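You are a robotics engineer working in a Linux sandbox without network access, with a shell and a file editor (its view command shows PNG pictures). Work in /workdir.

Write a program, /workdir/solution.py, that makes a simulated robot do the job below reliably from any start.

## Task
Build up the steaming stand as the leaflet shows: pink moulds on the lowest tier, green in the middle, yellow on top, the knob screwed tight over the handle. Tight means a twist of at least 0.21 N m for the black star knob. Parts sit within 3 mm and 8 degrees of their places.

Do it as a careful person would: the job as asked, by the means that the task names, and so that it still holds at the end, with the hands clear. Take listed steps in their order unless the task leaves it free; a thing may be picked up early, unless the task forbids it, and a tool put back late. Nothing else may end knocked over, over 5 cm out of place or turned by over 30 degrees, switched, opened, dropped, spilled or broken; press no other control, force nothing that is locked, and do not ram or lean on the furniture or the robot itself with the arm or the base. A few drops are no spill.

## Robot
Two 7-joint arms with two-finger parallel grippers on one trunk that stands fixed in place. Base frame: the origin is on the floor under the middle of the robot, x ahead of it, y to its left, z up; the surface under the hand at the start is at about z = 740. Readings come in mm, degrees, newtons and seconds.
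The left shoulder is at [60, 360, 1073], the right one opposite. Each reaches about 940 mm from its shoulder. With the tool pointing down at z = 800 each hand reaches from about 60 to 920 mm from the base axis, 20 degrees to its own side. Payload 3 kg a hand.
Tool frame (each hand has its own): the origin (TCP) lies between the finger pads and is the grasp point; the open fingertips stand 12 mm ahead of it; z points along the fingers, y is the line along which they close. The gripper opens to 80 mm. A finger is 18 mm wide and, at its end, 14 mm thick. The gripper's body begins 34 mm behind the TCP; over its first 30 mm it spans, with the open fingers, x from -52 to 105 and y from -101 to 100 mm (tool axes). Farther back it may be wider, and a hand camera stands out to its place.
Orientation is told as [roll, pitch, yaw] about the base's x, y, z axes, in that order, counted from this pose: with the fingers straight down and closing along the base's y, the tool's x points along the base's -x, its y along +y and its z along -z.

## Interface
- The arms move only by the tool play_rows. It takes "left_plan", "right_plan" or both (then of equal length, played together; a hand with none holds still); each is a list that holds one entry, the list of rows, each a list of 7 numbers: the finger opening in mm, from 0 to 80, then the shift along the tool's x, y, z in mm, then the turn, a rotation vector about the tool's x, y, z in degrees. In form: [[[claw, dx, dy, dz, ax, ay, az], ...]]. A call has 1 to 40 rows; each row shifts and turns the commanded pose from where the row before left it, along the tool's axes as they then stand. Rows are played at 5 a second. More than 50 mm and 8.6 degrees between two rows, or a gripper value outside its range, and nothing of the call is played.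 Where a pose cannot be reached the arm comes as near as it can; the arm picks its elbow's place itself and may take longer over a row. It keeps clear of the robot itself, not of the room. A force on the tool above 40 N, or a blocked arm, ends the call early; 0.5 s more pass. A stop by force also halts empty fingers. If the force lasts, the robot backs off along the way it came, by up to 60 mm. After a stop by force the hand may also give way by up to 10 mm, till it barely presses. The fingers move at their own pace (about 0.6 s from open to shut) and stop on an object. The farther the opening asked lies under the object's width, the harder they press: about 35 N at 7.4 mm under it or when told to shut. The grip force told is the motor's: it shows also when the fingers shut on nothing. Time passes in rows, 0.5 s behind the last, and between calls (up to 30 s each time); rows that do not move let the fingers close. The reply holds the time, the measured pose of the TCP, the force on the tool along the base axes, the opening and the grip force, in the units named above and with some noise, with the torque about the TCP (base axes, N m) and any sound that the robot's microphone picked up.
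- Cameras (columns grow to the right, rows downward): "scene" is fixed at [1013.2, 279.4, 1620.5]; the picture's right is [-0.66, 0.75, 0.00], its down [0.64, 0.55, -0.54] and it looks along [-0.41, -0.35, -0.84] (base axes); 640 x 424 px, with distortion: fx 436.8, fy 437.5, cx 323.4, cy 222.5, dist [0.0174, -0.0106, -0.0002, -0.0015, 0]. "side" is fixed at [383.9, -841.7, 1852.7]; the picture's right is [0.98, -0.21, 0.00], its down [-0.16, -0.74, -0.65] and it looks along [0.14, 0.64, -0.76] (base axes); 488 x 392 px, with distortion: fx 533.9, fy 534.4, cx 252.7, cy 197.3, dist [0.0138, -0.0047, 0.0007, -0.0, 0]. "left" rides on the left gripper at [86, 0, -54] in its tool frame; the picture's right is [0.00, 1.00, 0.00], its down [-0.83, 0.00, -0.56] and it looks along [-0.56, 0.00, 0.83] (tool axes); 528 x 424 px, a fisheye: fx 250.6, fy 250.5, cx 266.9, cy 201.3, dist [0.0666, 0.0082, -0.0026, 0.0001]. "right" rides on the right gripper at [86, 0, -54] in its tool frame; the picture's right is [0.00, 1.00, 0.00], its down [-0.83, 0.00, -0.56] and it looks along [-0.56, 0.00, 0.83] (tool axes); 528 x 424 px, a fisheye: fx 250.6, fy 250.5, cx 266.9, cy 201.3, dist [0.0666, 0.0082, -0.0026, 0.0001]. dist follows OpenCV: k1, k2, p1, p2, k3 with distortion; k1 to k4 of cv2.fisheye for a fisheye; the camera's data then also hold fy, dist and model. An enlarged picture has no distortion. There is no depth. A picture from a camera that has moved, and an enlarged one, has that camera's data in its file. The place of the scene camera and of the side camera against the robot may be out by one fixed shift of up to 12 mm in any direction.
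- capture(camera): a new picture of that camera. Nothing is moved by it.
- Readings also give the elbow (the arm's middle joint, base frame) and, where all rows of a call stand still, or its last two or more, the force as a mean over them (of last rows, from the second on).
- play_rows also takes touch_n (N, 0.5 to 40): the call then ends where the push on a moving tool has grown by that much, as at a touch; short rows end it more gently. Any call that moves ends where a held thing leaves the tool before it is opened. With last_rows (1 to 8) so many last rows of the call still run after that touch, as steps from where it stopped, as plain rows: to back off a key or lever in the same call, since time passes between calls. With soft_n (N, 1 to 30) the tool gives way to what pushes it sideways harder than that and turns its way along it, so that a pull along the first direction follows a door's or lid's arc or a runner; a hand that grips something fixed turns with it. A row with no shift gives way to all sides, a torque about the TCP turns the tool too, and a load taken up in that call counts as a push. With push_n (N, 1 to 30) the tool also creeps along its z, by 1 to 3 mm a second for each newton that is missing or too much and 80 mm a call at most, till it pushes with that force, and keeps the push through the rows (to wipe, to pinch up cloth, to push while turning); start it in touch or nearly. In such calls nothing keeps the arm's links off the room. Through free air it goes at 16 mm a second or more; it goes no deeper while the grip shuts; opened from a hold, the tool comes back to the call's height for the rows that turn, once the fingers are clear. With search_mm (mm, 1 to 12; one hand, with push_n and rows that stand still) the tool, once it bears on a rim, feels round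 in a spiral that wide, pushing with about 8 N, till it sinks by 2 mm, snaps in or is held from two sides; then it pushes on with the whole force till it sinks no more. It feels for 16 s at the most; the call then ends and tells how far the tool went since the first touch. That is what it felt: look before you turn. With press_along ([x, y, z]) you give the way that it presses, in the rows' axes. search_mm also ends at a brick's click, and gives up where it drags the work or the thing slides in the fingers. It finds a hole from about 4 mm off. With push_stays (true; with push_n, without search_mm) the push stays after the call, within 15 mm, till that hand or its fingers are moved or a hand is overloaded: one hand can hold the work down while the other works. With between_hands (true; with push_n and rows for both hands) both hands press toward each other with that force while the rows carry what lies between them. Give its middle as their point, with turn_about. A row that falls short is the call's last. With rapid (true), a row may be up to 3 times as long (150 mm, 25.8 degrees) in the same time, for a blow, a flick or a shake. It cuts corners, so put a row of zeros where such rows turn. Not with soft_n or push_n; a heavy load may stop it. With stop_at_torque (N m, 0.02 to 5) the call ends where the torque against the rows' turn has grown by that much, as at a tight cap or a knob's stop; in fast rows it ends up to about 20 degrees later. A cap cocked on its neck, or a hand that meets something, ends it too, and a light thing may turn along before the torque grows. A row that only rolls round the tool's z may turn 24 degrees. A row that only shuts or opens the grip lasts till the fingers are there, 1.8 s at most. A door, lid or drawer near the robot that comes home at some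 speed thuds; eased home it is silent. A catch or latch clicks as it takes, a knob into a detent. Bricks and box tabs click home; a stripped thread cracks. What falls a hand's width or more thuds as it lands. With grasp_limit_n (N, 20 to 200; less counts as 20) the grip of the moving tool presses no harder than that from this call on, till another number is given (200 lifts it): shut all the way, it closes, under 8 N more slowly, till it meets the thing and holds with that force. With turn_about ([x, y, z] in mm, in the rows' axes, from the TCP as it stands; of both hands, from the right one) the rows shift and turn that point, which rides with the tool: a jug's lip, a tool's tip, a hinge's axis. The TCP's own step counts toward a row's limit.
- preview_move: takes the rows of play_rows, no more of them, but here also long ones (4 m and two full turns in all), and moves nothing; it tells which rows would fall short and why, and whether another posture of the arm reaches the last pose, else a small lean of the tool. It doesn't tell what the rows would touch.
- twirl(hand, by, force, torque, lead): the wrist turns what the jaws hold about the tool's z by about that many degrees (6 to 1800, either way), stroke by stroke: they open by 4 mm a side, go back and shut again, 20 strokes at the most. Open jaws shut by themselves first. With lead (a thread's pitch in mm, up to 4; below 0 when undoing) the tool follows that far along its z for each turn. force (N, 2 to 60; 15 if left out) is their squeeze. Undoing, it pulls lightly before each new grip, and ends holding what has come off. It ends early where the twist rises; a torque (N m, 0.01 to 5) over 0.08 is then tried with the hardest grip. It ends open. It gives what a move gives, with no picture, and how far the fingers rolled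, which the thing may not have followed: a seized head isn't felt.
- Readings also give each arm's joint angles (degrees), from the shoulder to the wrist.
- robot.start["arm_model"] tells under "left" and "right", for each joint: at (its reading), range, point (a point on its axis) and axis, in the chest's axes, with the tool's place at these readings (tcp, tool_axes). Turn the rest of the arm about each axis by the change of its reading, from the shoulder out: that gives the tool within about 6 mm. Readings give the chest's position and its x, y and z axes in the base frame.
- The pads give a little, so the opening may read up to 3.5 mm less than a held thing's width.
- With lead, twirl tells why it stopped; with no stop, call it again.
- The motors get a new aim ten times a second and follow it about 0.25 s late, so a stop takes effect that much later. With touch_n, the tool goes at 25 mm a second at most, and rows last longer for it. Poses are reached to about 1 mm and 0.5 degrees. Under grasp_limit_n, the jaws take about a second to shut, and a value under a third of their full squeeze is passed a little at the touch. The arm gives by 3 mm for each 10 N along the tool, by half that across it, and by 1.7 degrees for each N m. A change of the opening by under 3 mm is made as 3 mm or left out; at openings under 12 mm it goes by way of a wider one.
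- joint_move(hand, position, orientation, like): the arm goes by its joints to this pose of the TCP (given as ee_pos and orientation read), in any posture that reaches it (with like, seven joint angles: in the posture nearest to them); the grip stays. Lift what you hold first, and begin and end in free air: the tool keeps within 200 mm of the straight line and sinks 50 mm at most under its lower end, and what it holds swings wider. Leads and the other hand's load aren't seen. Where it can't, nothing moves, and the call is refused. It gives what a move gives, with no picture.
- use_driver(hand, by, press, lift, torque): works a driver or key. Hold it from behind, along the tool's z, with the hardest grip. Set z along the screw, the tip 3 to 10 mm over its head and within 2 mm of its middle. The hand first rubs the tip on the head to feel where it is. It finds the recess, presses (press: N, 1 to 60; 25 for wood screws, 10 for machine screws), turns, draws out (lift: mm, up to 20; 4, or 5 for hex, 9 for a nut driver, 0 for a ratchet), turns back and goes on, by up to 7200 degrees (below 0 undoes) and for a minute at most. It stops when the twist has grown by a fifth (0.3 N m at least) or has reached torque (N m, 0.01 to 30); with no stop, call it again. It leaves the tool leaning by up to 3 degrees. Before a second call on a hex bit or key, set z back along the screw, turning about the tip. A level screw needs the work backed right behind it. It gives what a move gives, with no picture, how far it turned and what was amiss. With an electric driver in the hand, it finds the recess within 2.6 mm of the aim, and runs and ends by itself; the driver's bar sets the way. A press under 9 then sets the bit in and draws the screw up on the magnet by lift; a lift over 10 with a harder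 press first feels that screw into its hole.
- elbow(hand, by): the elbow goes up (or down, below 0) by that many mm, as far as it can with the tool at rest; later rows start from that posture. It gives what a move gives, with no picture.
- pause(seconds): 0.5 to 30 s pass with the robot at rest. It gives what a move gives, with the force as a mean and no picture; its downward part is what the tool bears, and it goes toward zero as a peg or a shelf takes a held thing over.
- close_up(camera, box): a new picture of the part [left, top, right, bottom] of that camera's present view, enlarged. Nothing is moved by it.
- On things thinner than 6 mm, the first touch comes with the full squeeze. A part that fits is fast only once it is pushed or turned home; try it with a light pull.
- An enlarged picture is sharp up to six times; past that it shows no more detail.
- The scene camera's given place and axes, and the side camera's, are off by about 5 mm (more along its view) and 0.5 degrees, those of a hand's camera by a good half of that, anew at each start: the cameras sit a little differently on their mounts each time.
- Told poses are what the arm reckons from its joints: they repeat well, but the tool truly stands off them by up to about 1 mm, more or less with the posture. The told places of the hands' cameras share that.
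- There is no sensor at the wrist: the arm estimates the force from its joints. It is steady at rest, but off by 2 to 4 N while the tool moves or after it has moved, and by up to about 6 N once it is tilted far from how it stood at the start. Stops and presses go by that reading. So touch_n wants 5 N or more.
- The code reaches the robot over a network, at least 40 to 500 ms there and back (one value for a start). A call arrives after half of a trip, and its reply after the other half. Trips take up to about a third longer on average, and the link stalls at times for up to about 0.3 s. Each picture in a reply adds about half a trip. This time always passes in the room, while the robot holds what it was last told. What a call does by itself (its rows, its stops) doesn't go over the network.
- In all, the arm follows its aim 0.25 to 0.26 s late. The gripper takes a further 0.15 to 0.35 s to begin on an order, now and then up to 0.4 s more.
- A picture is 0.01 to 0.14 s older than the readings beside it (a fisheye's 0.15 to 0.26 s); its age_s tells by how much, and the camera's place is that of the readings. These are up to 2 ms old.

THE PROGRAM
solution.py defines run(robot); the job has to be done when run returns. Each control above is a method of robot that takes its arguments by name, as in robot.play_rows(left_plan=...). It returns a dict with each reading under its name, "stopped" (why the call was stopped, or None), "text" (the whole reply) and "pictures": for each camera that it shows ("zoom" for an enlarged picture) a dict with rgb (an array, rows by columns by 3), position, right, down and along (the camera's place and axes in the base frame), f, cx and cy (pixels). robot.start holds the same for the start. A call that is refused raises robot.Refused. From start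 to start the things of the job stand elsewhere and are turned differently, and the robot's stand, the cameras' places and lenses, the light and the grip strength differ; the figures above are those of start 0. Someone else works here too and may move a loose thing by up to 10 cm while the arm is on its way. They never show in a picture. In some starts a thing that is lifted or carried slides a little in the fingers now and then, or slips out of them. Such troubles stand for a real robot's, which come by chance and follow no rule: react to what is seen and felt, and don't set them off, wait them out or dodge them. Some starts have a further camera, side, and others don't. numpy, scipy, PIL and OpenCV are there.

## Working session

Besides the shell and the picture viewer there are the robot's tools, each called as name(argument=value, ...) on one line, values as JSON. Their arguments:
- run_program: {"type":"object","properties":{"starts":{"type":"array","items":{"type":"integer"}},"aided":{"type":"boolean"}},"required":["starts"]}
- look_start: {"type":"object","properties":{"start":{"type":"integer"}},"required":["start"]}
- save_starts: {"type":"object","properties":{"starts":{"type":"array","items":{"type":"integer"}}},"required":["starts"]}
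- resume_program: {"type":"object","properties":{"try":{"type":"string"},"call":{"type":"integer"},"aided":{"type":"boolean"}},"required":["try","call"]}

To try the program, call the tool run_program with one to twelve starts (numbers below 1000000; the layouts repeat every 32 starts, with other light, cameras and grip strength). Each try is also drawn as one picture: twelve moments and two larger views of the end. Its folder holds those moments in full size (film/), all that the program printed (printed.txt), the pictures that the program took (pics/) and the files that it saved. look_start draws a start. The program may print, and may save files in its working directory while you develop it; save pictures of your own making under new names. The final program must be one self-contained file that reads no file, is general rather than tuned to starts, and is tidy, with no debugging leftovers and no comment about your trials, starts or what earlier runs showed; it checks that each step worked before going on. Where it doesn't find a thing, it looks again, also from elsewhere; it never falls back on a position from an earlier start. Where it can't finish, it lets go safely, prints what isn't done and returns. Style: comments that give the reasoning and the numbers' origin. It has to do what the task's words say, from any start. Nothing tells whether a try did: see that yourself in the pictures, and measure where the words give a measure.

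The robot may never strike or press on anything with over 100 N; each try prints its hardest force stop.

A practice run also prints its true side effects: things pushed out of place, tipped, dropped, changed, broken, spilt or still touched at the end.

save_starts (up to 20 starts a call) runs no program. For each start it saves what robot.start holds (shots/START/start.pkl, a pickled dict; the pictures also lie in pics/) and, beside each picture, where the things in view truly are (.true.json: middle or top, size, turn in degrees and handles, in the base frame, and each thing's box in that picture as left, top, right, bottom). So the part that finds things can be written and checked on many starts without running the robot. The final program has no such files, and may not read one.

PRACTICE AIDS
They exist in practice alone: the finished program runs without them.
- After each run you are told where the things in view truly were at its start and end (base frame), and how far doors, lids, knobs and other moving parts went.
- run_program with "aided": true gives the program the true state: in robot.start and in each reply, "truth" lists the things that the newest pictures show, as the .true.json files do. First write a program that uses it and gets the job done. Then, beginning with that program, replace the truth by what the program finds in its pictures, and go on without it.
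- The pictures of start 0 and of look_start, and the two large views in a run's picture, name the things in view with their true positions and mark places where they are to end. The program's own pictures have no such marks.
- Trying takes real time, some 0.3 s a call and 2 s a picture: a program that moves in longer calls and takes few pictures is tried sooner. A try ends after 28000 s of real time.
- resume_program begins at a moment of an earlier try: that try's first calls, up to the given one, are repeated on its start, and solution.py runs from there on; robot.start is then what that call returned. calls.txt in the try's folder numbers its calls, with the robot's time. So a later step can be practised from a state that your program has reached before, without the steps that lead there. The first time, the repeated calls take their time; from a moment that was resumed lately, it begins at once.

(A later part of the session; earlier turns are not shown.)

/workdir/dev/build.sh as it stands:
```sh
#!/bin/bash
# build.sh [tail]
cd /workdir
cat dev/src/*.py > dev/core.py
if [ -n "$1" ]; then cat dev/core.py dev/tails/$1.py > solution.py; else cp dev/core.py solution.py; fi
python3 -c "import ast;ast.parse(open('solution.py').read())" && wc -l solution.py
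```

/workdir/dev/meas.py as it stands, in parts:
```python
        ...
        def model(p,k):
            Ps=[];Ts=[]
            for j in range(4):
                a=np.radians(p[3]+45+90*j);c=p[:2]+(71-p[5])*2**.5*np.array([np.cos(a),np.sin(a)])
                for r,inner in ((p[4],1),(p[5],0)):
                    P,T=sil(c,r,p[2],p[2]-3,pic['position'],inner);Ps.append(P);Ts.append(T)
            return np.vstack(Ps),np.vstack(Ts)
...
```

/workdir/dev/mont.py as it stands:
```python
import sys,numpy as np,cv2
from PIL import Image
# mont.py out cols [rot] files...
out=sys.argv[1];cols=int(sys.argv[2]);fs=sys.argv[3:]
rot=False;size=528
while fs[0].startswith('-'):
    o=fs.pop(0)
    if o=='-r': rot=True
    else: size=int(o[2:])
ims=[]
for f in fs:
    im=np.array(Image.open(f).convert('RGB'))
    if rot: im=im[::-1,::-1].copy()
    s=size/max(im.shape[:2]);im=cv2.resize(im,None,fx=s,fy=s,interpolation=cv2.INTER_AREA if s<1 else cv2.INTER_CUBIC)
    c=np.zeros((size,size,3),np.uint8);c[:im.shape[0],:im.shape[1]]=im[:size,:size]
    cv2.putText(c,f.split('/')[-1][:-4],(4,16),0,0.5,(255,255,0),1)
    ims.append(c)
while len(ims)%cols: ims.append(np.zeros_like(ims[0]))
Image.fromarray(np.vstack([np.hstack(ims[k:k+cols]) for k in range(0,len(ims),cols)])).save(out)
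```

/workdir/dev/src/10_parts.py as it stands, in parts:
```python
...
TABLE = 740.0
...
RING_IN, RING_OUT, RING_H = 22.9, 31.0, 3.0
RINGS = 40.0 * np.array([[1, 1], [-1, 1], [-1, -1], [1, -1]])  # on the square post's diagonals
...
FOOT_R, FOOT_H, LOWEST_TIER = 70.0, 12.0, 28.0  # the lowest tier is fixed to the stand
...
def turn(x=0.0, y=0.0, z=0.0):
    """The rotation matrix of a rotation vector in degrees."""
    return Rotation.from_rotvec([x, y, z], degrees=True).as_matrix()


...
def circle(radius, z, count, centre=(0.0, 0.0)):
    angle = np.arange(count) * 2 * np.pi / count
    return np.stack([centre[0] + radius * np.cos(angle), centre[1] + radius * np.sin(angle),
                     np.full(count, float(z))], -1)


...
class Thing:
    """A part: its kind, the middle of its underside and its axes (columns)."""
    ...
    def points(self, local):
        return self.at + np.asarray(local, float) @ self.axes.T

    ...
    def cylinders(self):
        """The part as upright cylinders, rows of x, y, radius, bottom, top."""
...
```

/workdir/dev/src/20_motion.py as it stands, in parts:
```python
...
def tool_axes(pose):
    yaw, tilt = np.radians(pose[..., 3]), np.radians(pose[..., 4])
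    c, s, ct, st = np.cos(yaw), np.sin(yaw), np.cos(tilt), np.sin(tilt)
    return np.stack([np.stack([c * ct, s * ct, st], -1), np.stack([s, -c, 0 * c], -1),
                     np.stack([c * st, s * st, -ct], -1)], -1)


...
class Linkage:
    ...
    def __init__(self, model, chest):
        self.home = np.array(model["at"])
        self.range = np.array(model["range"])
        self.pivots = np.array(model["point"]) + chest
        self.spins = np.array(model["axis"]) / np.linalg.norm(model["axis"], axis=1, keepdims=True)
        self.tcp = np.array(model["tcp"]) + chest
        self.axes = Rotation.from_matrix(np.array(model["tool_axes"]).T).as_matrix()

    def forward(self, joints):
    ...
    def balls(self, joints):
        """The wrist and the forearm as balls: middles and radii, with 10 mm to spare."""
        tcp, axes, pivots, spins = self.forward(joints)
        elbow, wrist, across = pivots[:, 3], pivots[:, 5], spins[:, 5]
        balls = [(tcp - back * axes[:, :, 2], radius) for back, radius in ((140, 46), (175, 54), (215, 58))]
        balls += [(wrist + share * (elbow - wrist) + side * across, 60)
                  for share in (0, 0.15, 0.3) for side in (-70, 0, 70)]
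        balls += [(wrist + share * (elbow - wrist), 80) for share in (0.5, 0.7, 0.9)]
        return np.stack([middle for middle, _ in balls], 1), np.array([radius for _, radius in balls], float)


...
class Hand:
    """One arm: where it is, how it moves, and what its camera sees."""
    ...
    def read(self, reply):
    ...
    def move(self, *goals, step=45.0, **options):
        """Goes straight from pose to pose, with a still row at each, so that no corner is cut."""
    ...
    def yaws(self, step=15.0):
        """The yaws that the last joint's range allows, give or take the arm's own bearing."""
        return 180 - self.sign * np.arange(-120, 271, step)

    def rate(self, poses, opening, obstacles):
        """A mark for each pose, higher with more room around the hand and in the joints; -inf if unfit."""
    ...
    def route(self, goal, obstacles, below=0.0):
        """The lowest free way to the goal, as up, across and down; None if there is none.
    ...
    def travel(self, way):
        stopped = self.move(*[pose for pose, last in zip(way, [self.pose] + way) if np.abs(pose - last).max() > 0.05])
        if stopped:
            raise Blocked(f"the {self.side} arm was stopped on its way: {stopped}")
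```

View /workdir/view/a.png

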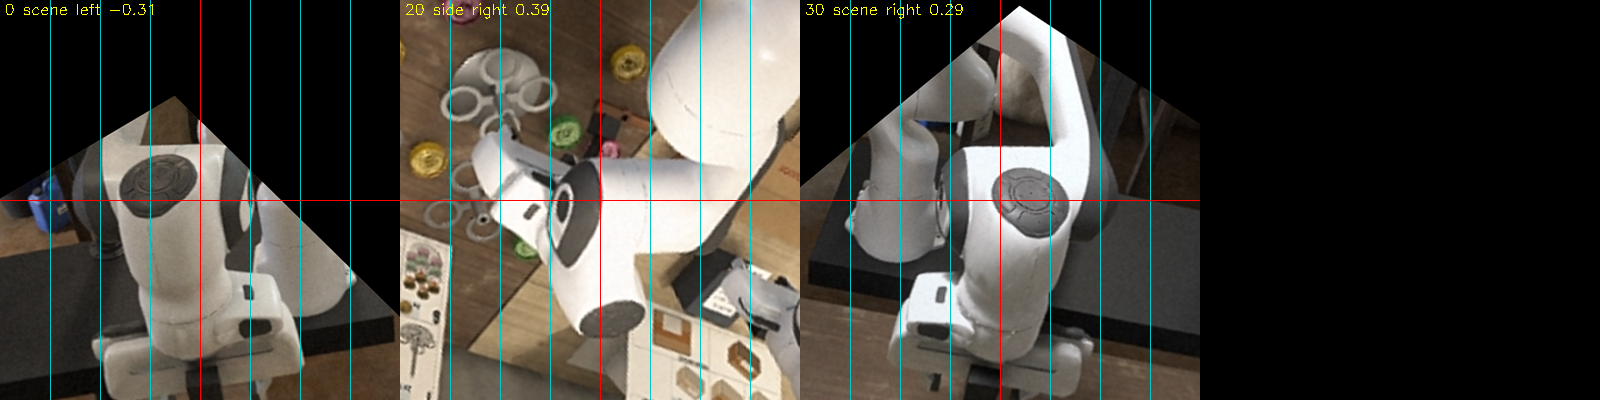

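```bash
cd /workdir; python3 - <<'E'
p='dev/src/20_motion.py';s=open(p).read()
s=s.replace('''        balls += [(wrist + share * (elbow - wrist) + side * across, 60)
                  for share in (0, 0.15, 0.3) for side in (-70, 0, 70)]
        balls += [(wrist + share * (elbow - wrist), 80) for share in (0.5, 0.7, 0.9)]
''','''        # The forearm meets the wrist in a bow that reaches 125 mm toward the robot's middle.
        bow = ((0, 0, 60), (0, 40, 58), (0, 80, 58), (0.15, 85, 54), (0.3, 85, 54), (0.45, 55, 65),
               (0.6, 15, 75), (0.8, 0, 75), (1, 0, 80))
        balls += [(wrist + share * (elbow - wrist) + side * self.inward * across, radius)
                  for share, side, radius in bow]
''')
s=s.replace('''        self.tcp = np.array(model["tcp"]) + chest
''','''        self.tcp = np.array(model["tcp"]) + chest
        self.inward = -np.sign(self.pivots[0, 1] * self.spins[5, 1])
''')
s+='''
    def go(self, poses, marks, obstacles, below=0.0):
        """Travels to the best of the marked poses that has a free way; returns its index or None."""
        for k in np.argsort(-marks)[:8]:
            way = np.isfinite(marks[k]) and self.route(poses[k], obstacles, below)
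            if way:
                self.travel(way)
                return k
        return None

    def face(self, point, distance, obstacles, yaw, tilt):
        """Brings the camera to look at the point, from about that distance and with about that yaw and tilt."""
        poses = np.array([[0, 0, 0, y, t] for t in (0, 15, 25, 35, 45) for y in self.yaws(20)], float)
        # 25 degrees off the tool's z is the middle of the view that the fingers leave free.
        sight = np.array([-np.sin(np.radians(25)), 0, np.cos(np.radians(25))])
        poses[:, :3] = point - tool_axes(poses) @ (self.eye + distance * sight)
        marks = self.rate(poses, 80, obstacles) - 0.15 * abs(poses[:, 3] - yaw) - 0.4 * abs(poses[:, 4] - tilt)
        return self.go(poses, marks, obstacles) is not None

    def look(self, points=None):
        """A picture of the hand's camera; with points, an enlarged one of the part that holds them."""
        if points is None:
            return View(self.robot.capture(camera=self.side)["pictures"][self.side], self)
        lens = View(self.lens, self)
        lens.told = self.pose[:3] + self.axes @ self.eye, self.axes @ self.eye_axes
        pixels = lens.project(points)
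        middle, half = (pixels.min(0) + pixels.max(0)) / 2, max(np.ptp(pixels, axis=0).max() / 2 + 6, 44)
        size = np.array(lens.rgb.shape[1::-1])
        low = (middle - half).clip(0, size - 40)
        box = [*map(int, low), *map(int, (middle + half).clip(low + 40, size))]
        return View(self.robot.close_up(camera=self.side, box=box)["pictures"]["zoom"], self)
'''
open(p,'w').write(s)
E
cat > dev/src/30_vision.py <<'E'


# ---------------------------------------------------------------------------------------------
# Seeing.
# ---------------------------------------------------------------------------------------------
class View:
    """A picture of a hand's camera, with the hand as it stood."""

    def __init__(self, picture, hand):
        self.picture, self.hand, self.rgb = picture, hand, picture["rgb"]
        self.told = np.array(picture["position"]), np.stack([picture[k] for k in ("right", "down", "along")], 1)
        self.tool = hand.pose[:3].copy(), hand.axes.copy(), hand.width

    def camera(self, mount=None):
        mount = self.hand.mount if mount is None else mount
        return self.told[0] + self.told[1] @ mount[:3], self.told[1] @ turn(*mount[3:])

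    def project(self, points, mount=None):
        eye, axes = self.camera(mount)
        local = (points - eye) @ axes
        picture, off = self.picture, np.hypot(local[..., 0], local[..., 1]) + 1e-9
        if picture.get("model") == "fisheye":
            angle = np.arctan2(off, local[..., 2])
            scale = angle * np.polyval([*picture["dist"][::-1], 1], angle ** 2) / off
        else:
            scale = 1 / local[..., 2].clip(1e-3)
        focal = picture["f"], picture.get("fy", picture["f"])
        return local[..., :2] * scale[..., None] * focal + (picture["cx"], picture["cy"])
E
cat > dev/tails/gather.py <<'E'


import pickle
def truth_world(T):
    out=[]
    for t in T:
        n=t['name'];at=np.r_[t['centre'][:2],TABLE]
        if 'mould' in n: out.append(Thing('mould',at,colour=n.split()[0]))
        elif 'tier' in n: out.append(Thing('tier',at,turn(z=t['yaw'])))
        elif 'base' in n: out.append(Thing('stand',at,turn(z=t['yaw'])))
        elif 'handle' in n: out.append(Thing('handle',at,turn(z=t['yaw']+90)))
    return out
def run(robot):
    np.set_printoptions(suppress=True,precision=1,linewidth=170)
    W=truth_world(robot.start['truth']);st=[t for t in W if t.kind=='stand'][0]
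    obs=np.vstack([t.cylinders() for t in W])
    H=[Hand(robot,h) for h in ('right','left')];log=[]
    def keep(tag,v): log.append((tag,v.hand.side,v.picture,v.tool))
    for h in H: keep('start',View(h.lens,h))
    H[1].move(H[1].rest)
    for h in H:
        Y=lambda y:180-h.sign*(y-180)
        ring=st.points(np.vstack([circle(RING_OUT+4,LOWEST_TIER+3,12,c) for c in RINGS]))
        for tag,pt,d,yaw,tilt in (('near',(420,170*h.sign,TABLE),330,180,25),('cal',None,260,190,0),('cal',None,330,280,25),('mid',(640,240*h.sign,TABLE),330,290,25),
                                  ('far',(840,190*h.sign,TABLE),330,370,35),('cal',None,260,380,0),('cal',None,230,380,45)):
            ok=h.face(st.at+[0,0,31] if pt is None else np.array(pt),d,obs,Y(yaw),tilt)
            if not ok: print('NO',h.side,tag,yaw);continue
            keep(tag,h.look(ring if pt is None else None))
        way=h.route(h.rest,obs)
        if way: h.travel(way)
        else: print('no way home')
        print(h.side,h.joints)
    pickle.dump((log,robot.start['arm_model']),open('log.pkl','wb'))
E
dev/build.sh gather; python3 dev/t_plan.py | grep -B1 "'\.\.\.\.\.', '\.\.\.\.\.'\]"
```

```text
448 solution.py
7 [653.  63.] rings ['...21/...34', '...34/.....', '...45/...35', '...58/...56']
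     green [878.  62.] ['.....', '.....']
```

run_program(starts=[0,1], aided=true)

```text
start 0: the program ran to its end; ended at 48 s after 31 calls; force stops 0; side effects: none; picture: runs/010_start0/film.png
truly, at the start (base frame, mm): steaming stand base middle [656.0, -30.0, 837.0], turned -90.0 degrees; pink nest mould middle [394.0, 217.0, 753.0], turned 166.0 degrees; pink nest mould middle [707.0, -290.0, 753.0], turned -93.0 degrees; pink nest mould middle [837.0, 220.0, 753.0], turned -16.0 degrees; pink nest mould middle [526.0, -109.0, 753.0], turned -150.0 degrees; steaming tier middle [851.0, 100.0, 763.0], turned -90.0 degrees; green nest mould middle [682.0, 220.0, 753.0], turned 48.0 degrees; green nest mould middle [588.0, -282.0, 753.0], turned 56.0 degrees; green nest mould middle [652.0, -160.0, 753.0], turned 73.0 degrees; green nest mould middle [700.0, 94.0, 753.0], turned 112.0 degrees; steaming tier middle [849.0, -107.0, 763.0], turned -97.0 degrees; yellow nest mould middle [500.0, 175.0, 753.0], turned 22.0 degrees; yellow nest mould middle [394.0, -48.0, 753.0], turned 27.0 degrees; yellow nest mould middle [521.0, -199.0, 753.0], turned 97.0 degrees; yellow nest mould middle [458.0, 61.0, 753.0], turned -36.0 degrees; wooden lifting handle middle [532.0, 2.0, 747.0], turned -90.0 degrees
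truly, at the end (base frame, mm): steaming stand base middle [693.0, -41.0, 837.0], turned -91.0 degrees; pink nest mould middle [394.0, 217.0, 753.0], turned 166.0 degrees; pink nest mould middle [707.0, -290.0, 753.0], turned -93.0 degrees; pink nest mould middle [837.0, 220.0, 753.0], turned -16.0 degrees; pink nest mould middle [526.0, -109.0, 753.0], turned -150.0 degrees; steaming tier middle [851.0, 100.0, 763.0], turned -90.0 degrees; green nest mould middle [682.0, 220.0, 753.0], turned 48.0 degrees; green nest mould middle [588.0, -282.0, 753.0], turned 56.0 degrees; green nest mould middle [652.0, -160.0, 753.0], turned 73.0 degrees; green nest mould middle [700.0, 94.0, 753.0], turned 112.0 degrees; steaming tier middle [849.0, -107.0, 763.0], turned -97.0 degrees; yellow nest mould middle [500.0, 175.0, 753.0], turned 22.0 degrees; yellow nest mould middle [394.0, -48.0, 753.0], turned 27.0 degrees; yellow nest mould middle [521.0, -199.0, 753.0], turned 97.0 degrees; yellow nest mould middle [458.0, 61.0, 753.0], turned -36.0 degrees; wooden lifting handle middle [532.0, 2.0, 747.0], turned -90.0 degrees
right [ -9.7 -35.7 -13.2 154.6  -9.   60.6 -16. ]
left [ -8.6 -36.1 -14.2 154.8  -9.6  60.7 -15.3]

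start 1: the program ran to its end; ended at 54 s after 31 calls; force stops 0; side effects: none; picture: runs/010_start1/film.png
truly, at the start (base frame, mm): steaming stand base middle [666.0, -139.0, 837.0], turned -91.0 degrees; pink nest mould middle [471.0, -121.0, 753.0], turned -141.0 degrees; pink nest mould middle [855.0, -400.0, 753.0], turned -82.0 degrees; pink nest mould middle [723.0, 124.0, 753.0], turned 93.0 degrees; pink nest mould middle [372.0, -253.0, 753.0], turned 63.0 degrees; steaming tier middle [851.0, 0.0, 763.0], turned -90.0 degrees; green nest mould middle [649.0, 101.0, 753.0], turned -91.0 degrees; green nest mould middle [615.0, -411.0, 753.0], turned -5.0 degrees; green nest mould middle [708.0, -276.0, 753.0], turned 51.0 degrees; green nest mould middle [731.0, 15.0, 753.0], turned 111.0 degrees; steaming tier middle [851.0, -260.0, 763.0], turned -90.0 degrees; yellow nest mould middle [544.0, -5.0, 753.0], turned -78.0 degrees; yellow nest mould middle [557.0, -285.0, 753.0], turned 63.0 degrees; yellow nest mould middle [748.0, -414.0, 753.0], turned -89.0 degrees; yellow nest mould middle [632.0, -5.0, 753.0], turned 95.0 degrees; wooden lifting handle middle [449.0, 4.0, 747.0], turned -73.0 degrees
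truly, at the end (base frame, mm): steaming stand base middle [666.0, -139.0, 837.0], turned -91.0 degrees; pink nest mould middle [471.0, -121.0, 753.0], turned -141.0 degrees; pink nest mould middle [855.0, -400.0, 753.0], turned -82.0 degrees; pink nest mould middle [723.0, 124.0, 753.0], turned 93.0 degrees; pink nest mould middle [372.0, -253.0, 753.0], turned 63.0 degrees; steaming tier middle [851.0, 0.0, 763.0], turned -90.0 degrees; green nest mould middle [649.0, 101.0, 753.0], turned -91.0 degrees; green nest mould middle [615.0, -411.0, 753.0], turned -5.0 degrees; green nest mould middle [708.0, -276.0, 753.0], turned 51.0 degrees; green nest mould middle [731.0, 15.0, 753.0], turned 111.0 degrees; steaming tier middle [851.0, -260.0, 763.0], turned -90.0 degrees; yellow nest mould middle [544.0, -5.0, 753.0], turned -78.0 degrees; yellow nest mould middle [557.0, -285.0, 753.0], turned 63.0 degrees; yellow nest mould middle [748.0, -414.0, 753.0], turned -89.0 degrees; yellow nest mould middle [632.0, -5.0, 753.0], turned 95.0 degrees; wooden lifting handle middle [449.0, 4.0, 747.0], turned -73.0 degrees
right [-10.2 -36.  -12.8 155.2  -8.7  60.1 -16.1]
left [ -7.8 -35.8 -15.1 154.7 -10.2  60.5 -14.9]
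```

View /workdir/runs/010_start0/film.png

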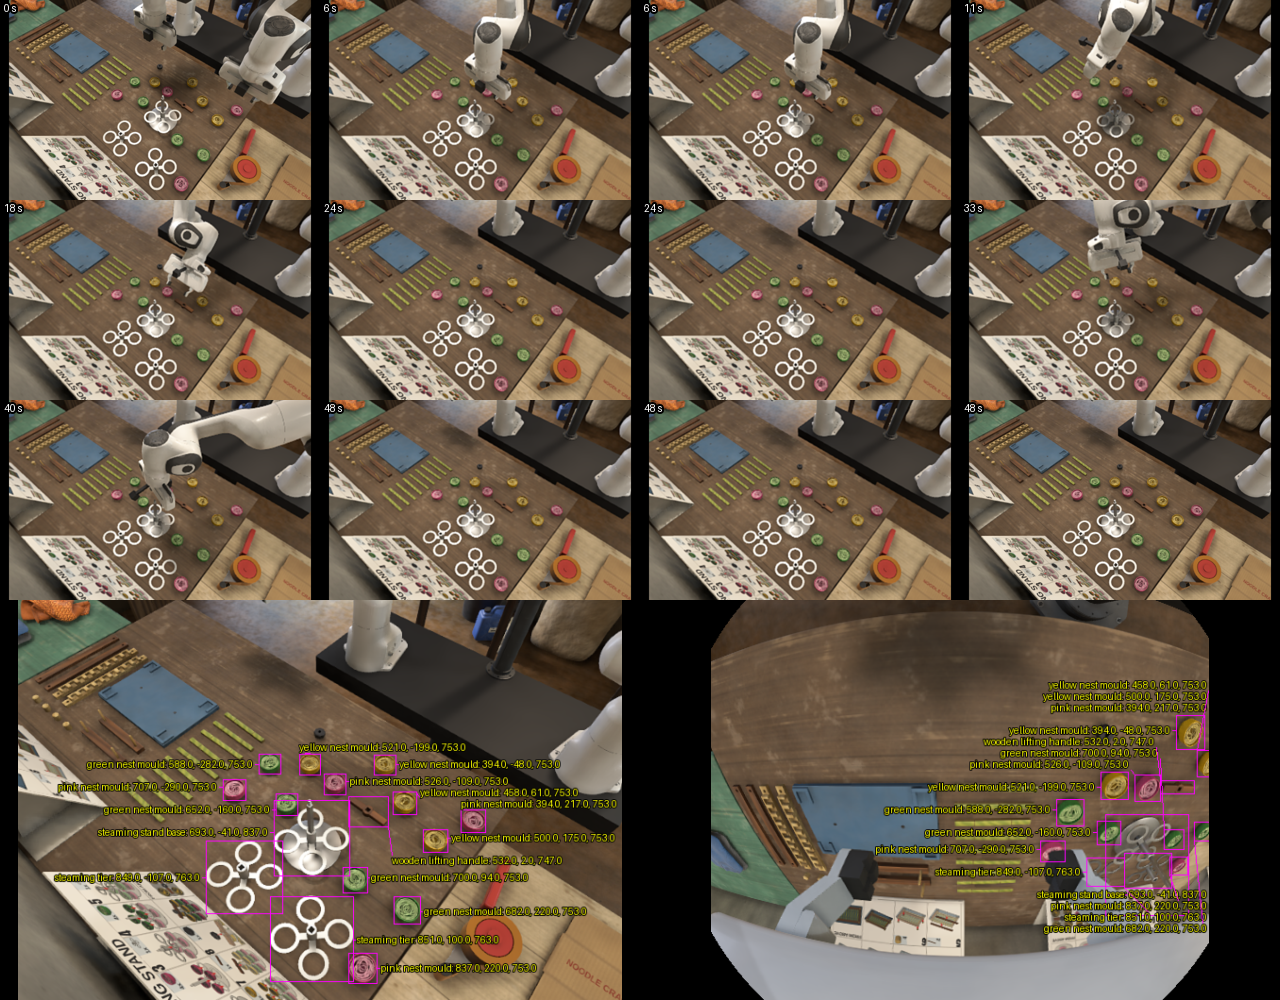

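```bash
cd /workdir; cat runs/010_start0/calls.txt | cut -c1-150; python3 dev/mont.py view/a.png 5 -s380 $(ls runs/010_start0/pics/*.png | grep -v 000_)
```

```text
1 2.5 s play_rows
2 4.1 s play_rows
3 4.2 s capture
4 6.0 s play_rows
5 6.1 s close_up
6 9.5 s play_rows
7 9.6 s close_up
8 11.4 s play_rows
9 11.5 s capture
10 13.9 s play_rows
11 14.0 s capture
12 16.2 s play_rows
13 16.3 s close_up
14 18.5 s play_rows
15 18.6 s close_up
16 24.2 s play_rows
17 26.8 s play_rows
18 26.8 s capture
19 28.8 s play_rows
20 28.9 s close_up
21 32.9 s play_rows
22 33.0 s close_up
23 35.2 s play_rows
24 35.3 s capture
25 37.7 s play_rows
26 37.8 s capture
27 40.1 s play_rows
28 40.2 s close_up
29 42.4 s play_rows
30 42.5 s close_up
31 48.1 s play_rows
```

View /workdir/view/a.png

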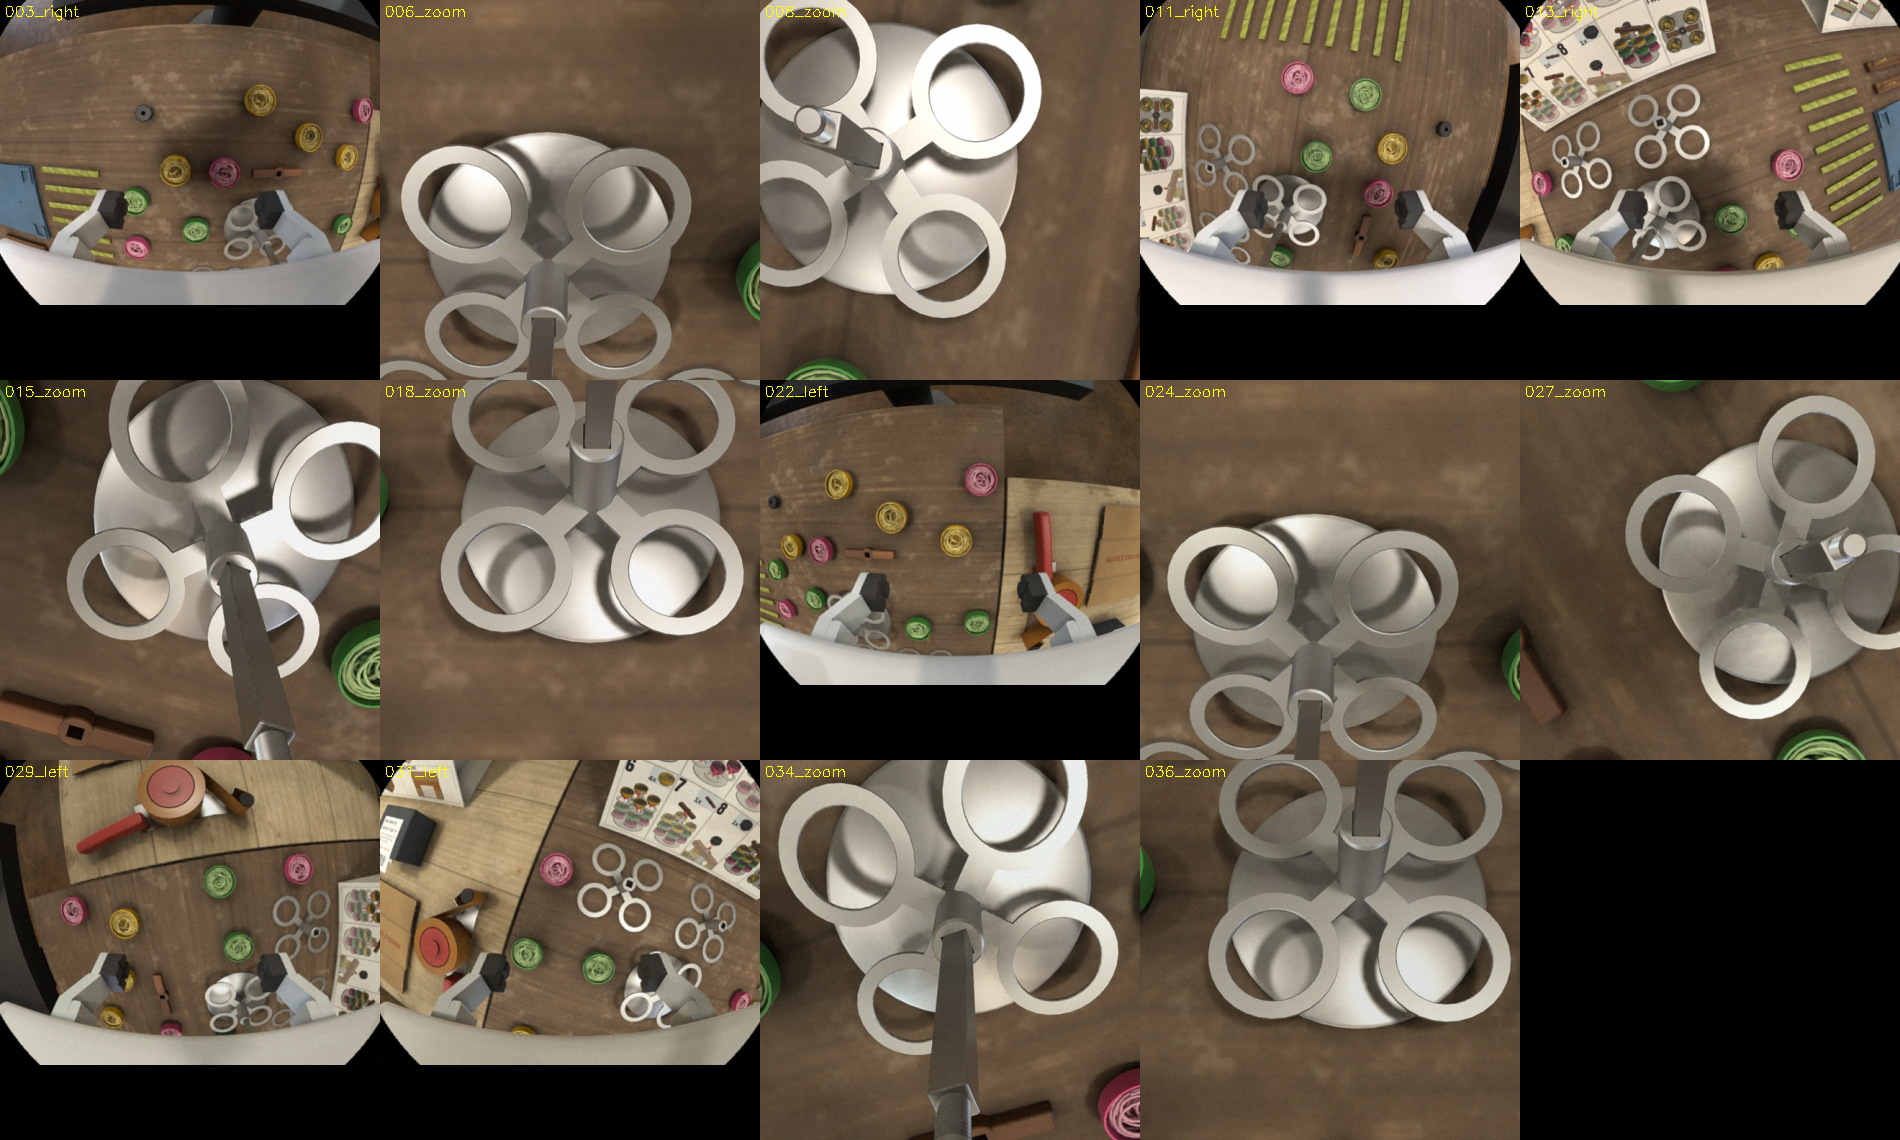

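```bash
cd /workdir; cat > dev/util.py <<'E'
import sys,pickle,json,glob,time
sys.path.insert(0,'/workdir/dev')
from core import *
from PIL import Image
np.set_printoptions(suppress=True,precision=2,linewidth=170)
class FR: pass
def truth_world(T):
    out=[]
    for t in T:
        n=t['name'];at=np.r_[t['centre'][:2],TABLE]
        if 'mould' in n: out.append(Thing('mould',at,colour=n.split()[0]))
        elif 'tier' in n: out.append(Thing('tier',at,turn(z=t['yaw'])))
        elif 'base' in n: out.append(Thing('stand',at,turn(z=t['yaw'])))
        elif 'handle' in n: out.append(Thing('handle',at,turn(z=t['yaw']+90)))
    return out
def truth(s): return truth_world(json.load(open(f'/workdir/shots/{s}/truth.json')))
def hands(s):
    r=FR();r.start=pickle.load(open(f'/workdir/shots/{s%32}/start.pkl','rb'))
    return {h:Hand(r,h) for h in ('left','right')}
def load(s):
    f=sorted(glob.glob(f'/workdir/runs/01[0-4]_start{s}/log.pkl'))[-1]
    log,am=pickle.load(open(f,'rb'));H=hands(s);out=[]
    for tag,side,pic,tool in log:
        h=H[side];h.pose[:3],h.axes,h.width=tool
        v=View(pic,h);v.tag=tag;out.append(v)
    return out,H
def draw(v,P,s=2,col=(255,0,0),im=None,gamma=0.75):
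    if im is None:
        im=cv2.resize(v.rgb,None,fx=s,fy=s,interpolation=cv2.INTER_CUBIC);im=(255*(im/255.)**gamma).astype(np.uint8)
    if len(P):
      for u,w in v.project(np.array(P)):
        if abs(u)<3000 and abs(w)<3000: cv2.circle(im,(int(((u+.5)*s-.5)*8),int(((w+.5)*s-.5)*8)),8,col,-1,cv2.LINE_AA,3)
    return im
def mont(ims,cols,out='/workdir/view/a.png'):
    h=max(i.shape[0] for i in ims);w=max(i.shape[1] for i in ims);L=[]
    for i in ims:
        if i.ndim==2: i=np.dstack([i]*3)
        c=np.zeros((h,w,3),np.uint8);c[:i.shape[0],:i.shape[1]]=i;L.append(c)
    while len(L)%cols: L.append(L[0]*0)
    Image.fromarray(np.vstack([np.hstack(L[k:k+cols]) for k in range(0,len(L),cols)])).save(out)
def label(im,t,y=14):
    cv2.putText(im,t,(4,y),0,0.5,(255,255,0),1,cv2.LINE_AA);return im
E
python3 - <<'E'
import sys;sys.path.insert(0,'/workdir/dev')
from util import *
V,H=load(0);W=truth(0);st=[t for t in W if t.kind=='stand'][0]
P=st.points(np.vstack([circle(RING_OUT,31,24,c) for c in RINGS]))
mont([draw(V[0],P),draw(V[2],P)],2)
for v in V: print(v.tag,v.tool[0])
E
```

```text
start [ 503.2 -202.5 1009.6]
start [ 501.7  210.6 1012. ]
near [ 475.8 -169.9  984.4]
cal [632.1 -29.5 951.5]
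cal [ 646.2   24.2 1016.8]
mid [ 629.5 -186.1  983.4]
far [ 748.2 -156.3  971.3]
cal [678.5 -22.7 953. ]
cal [554.4 -30.2 887. ]
near [476.  169.7 982.7]
cal [633.1 -29.6 951.7]
cal [ 628.2  -77.9 1014.5]
mid [629.5 185.8 983.5]
far [748.6 158.  970. ]
cal [678.2 -38.  952. ]
cal [555.  -29.1 888.2]
```

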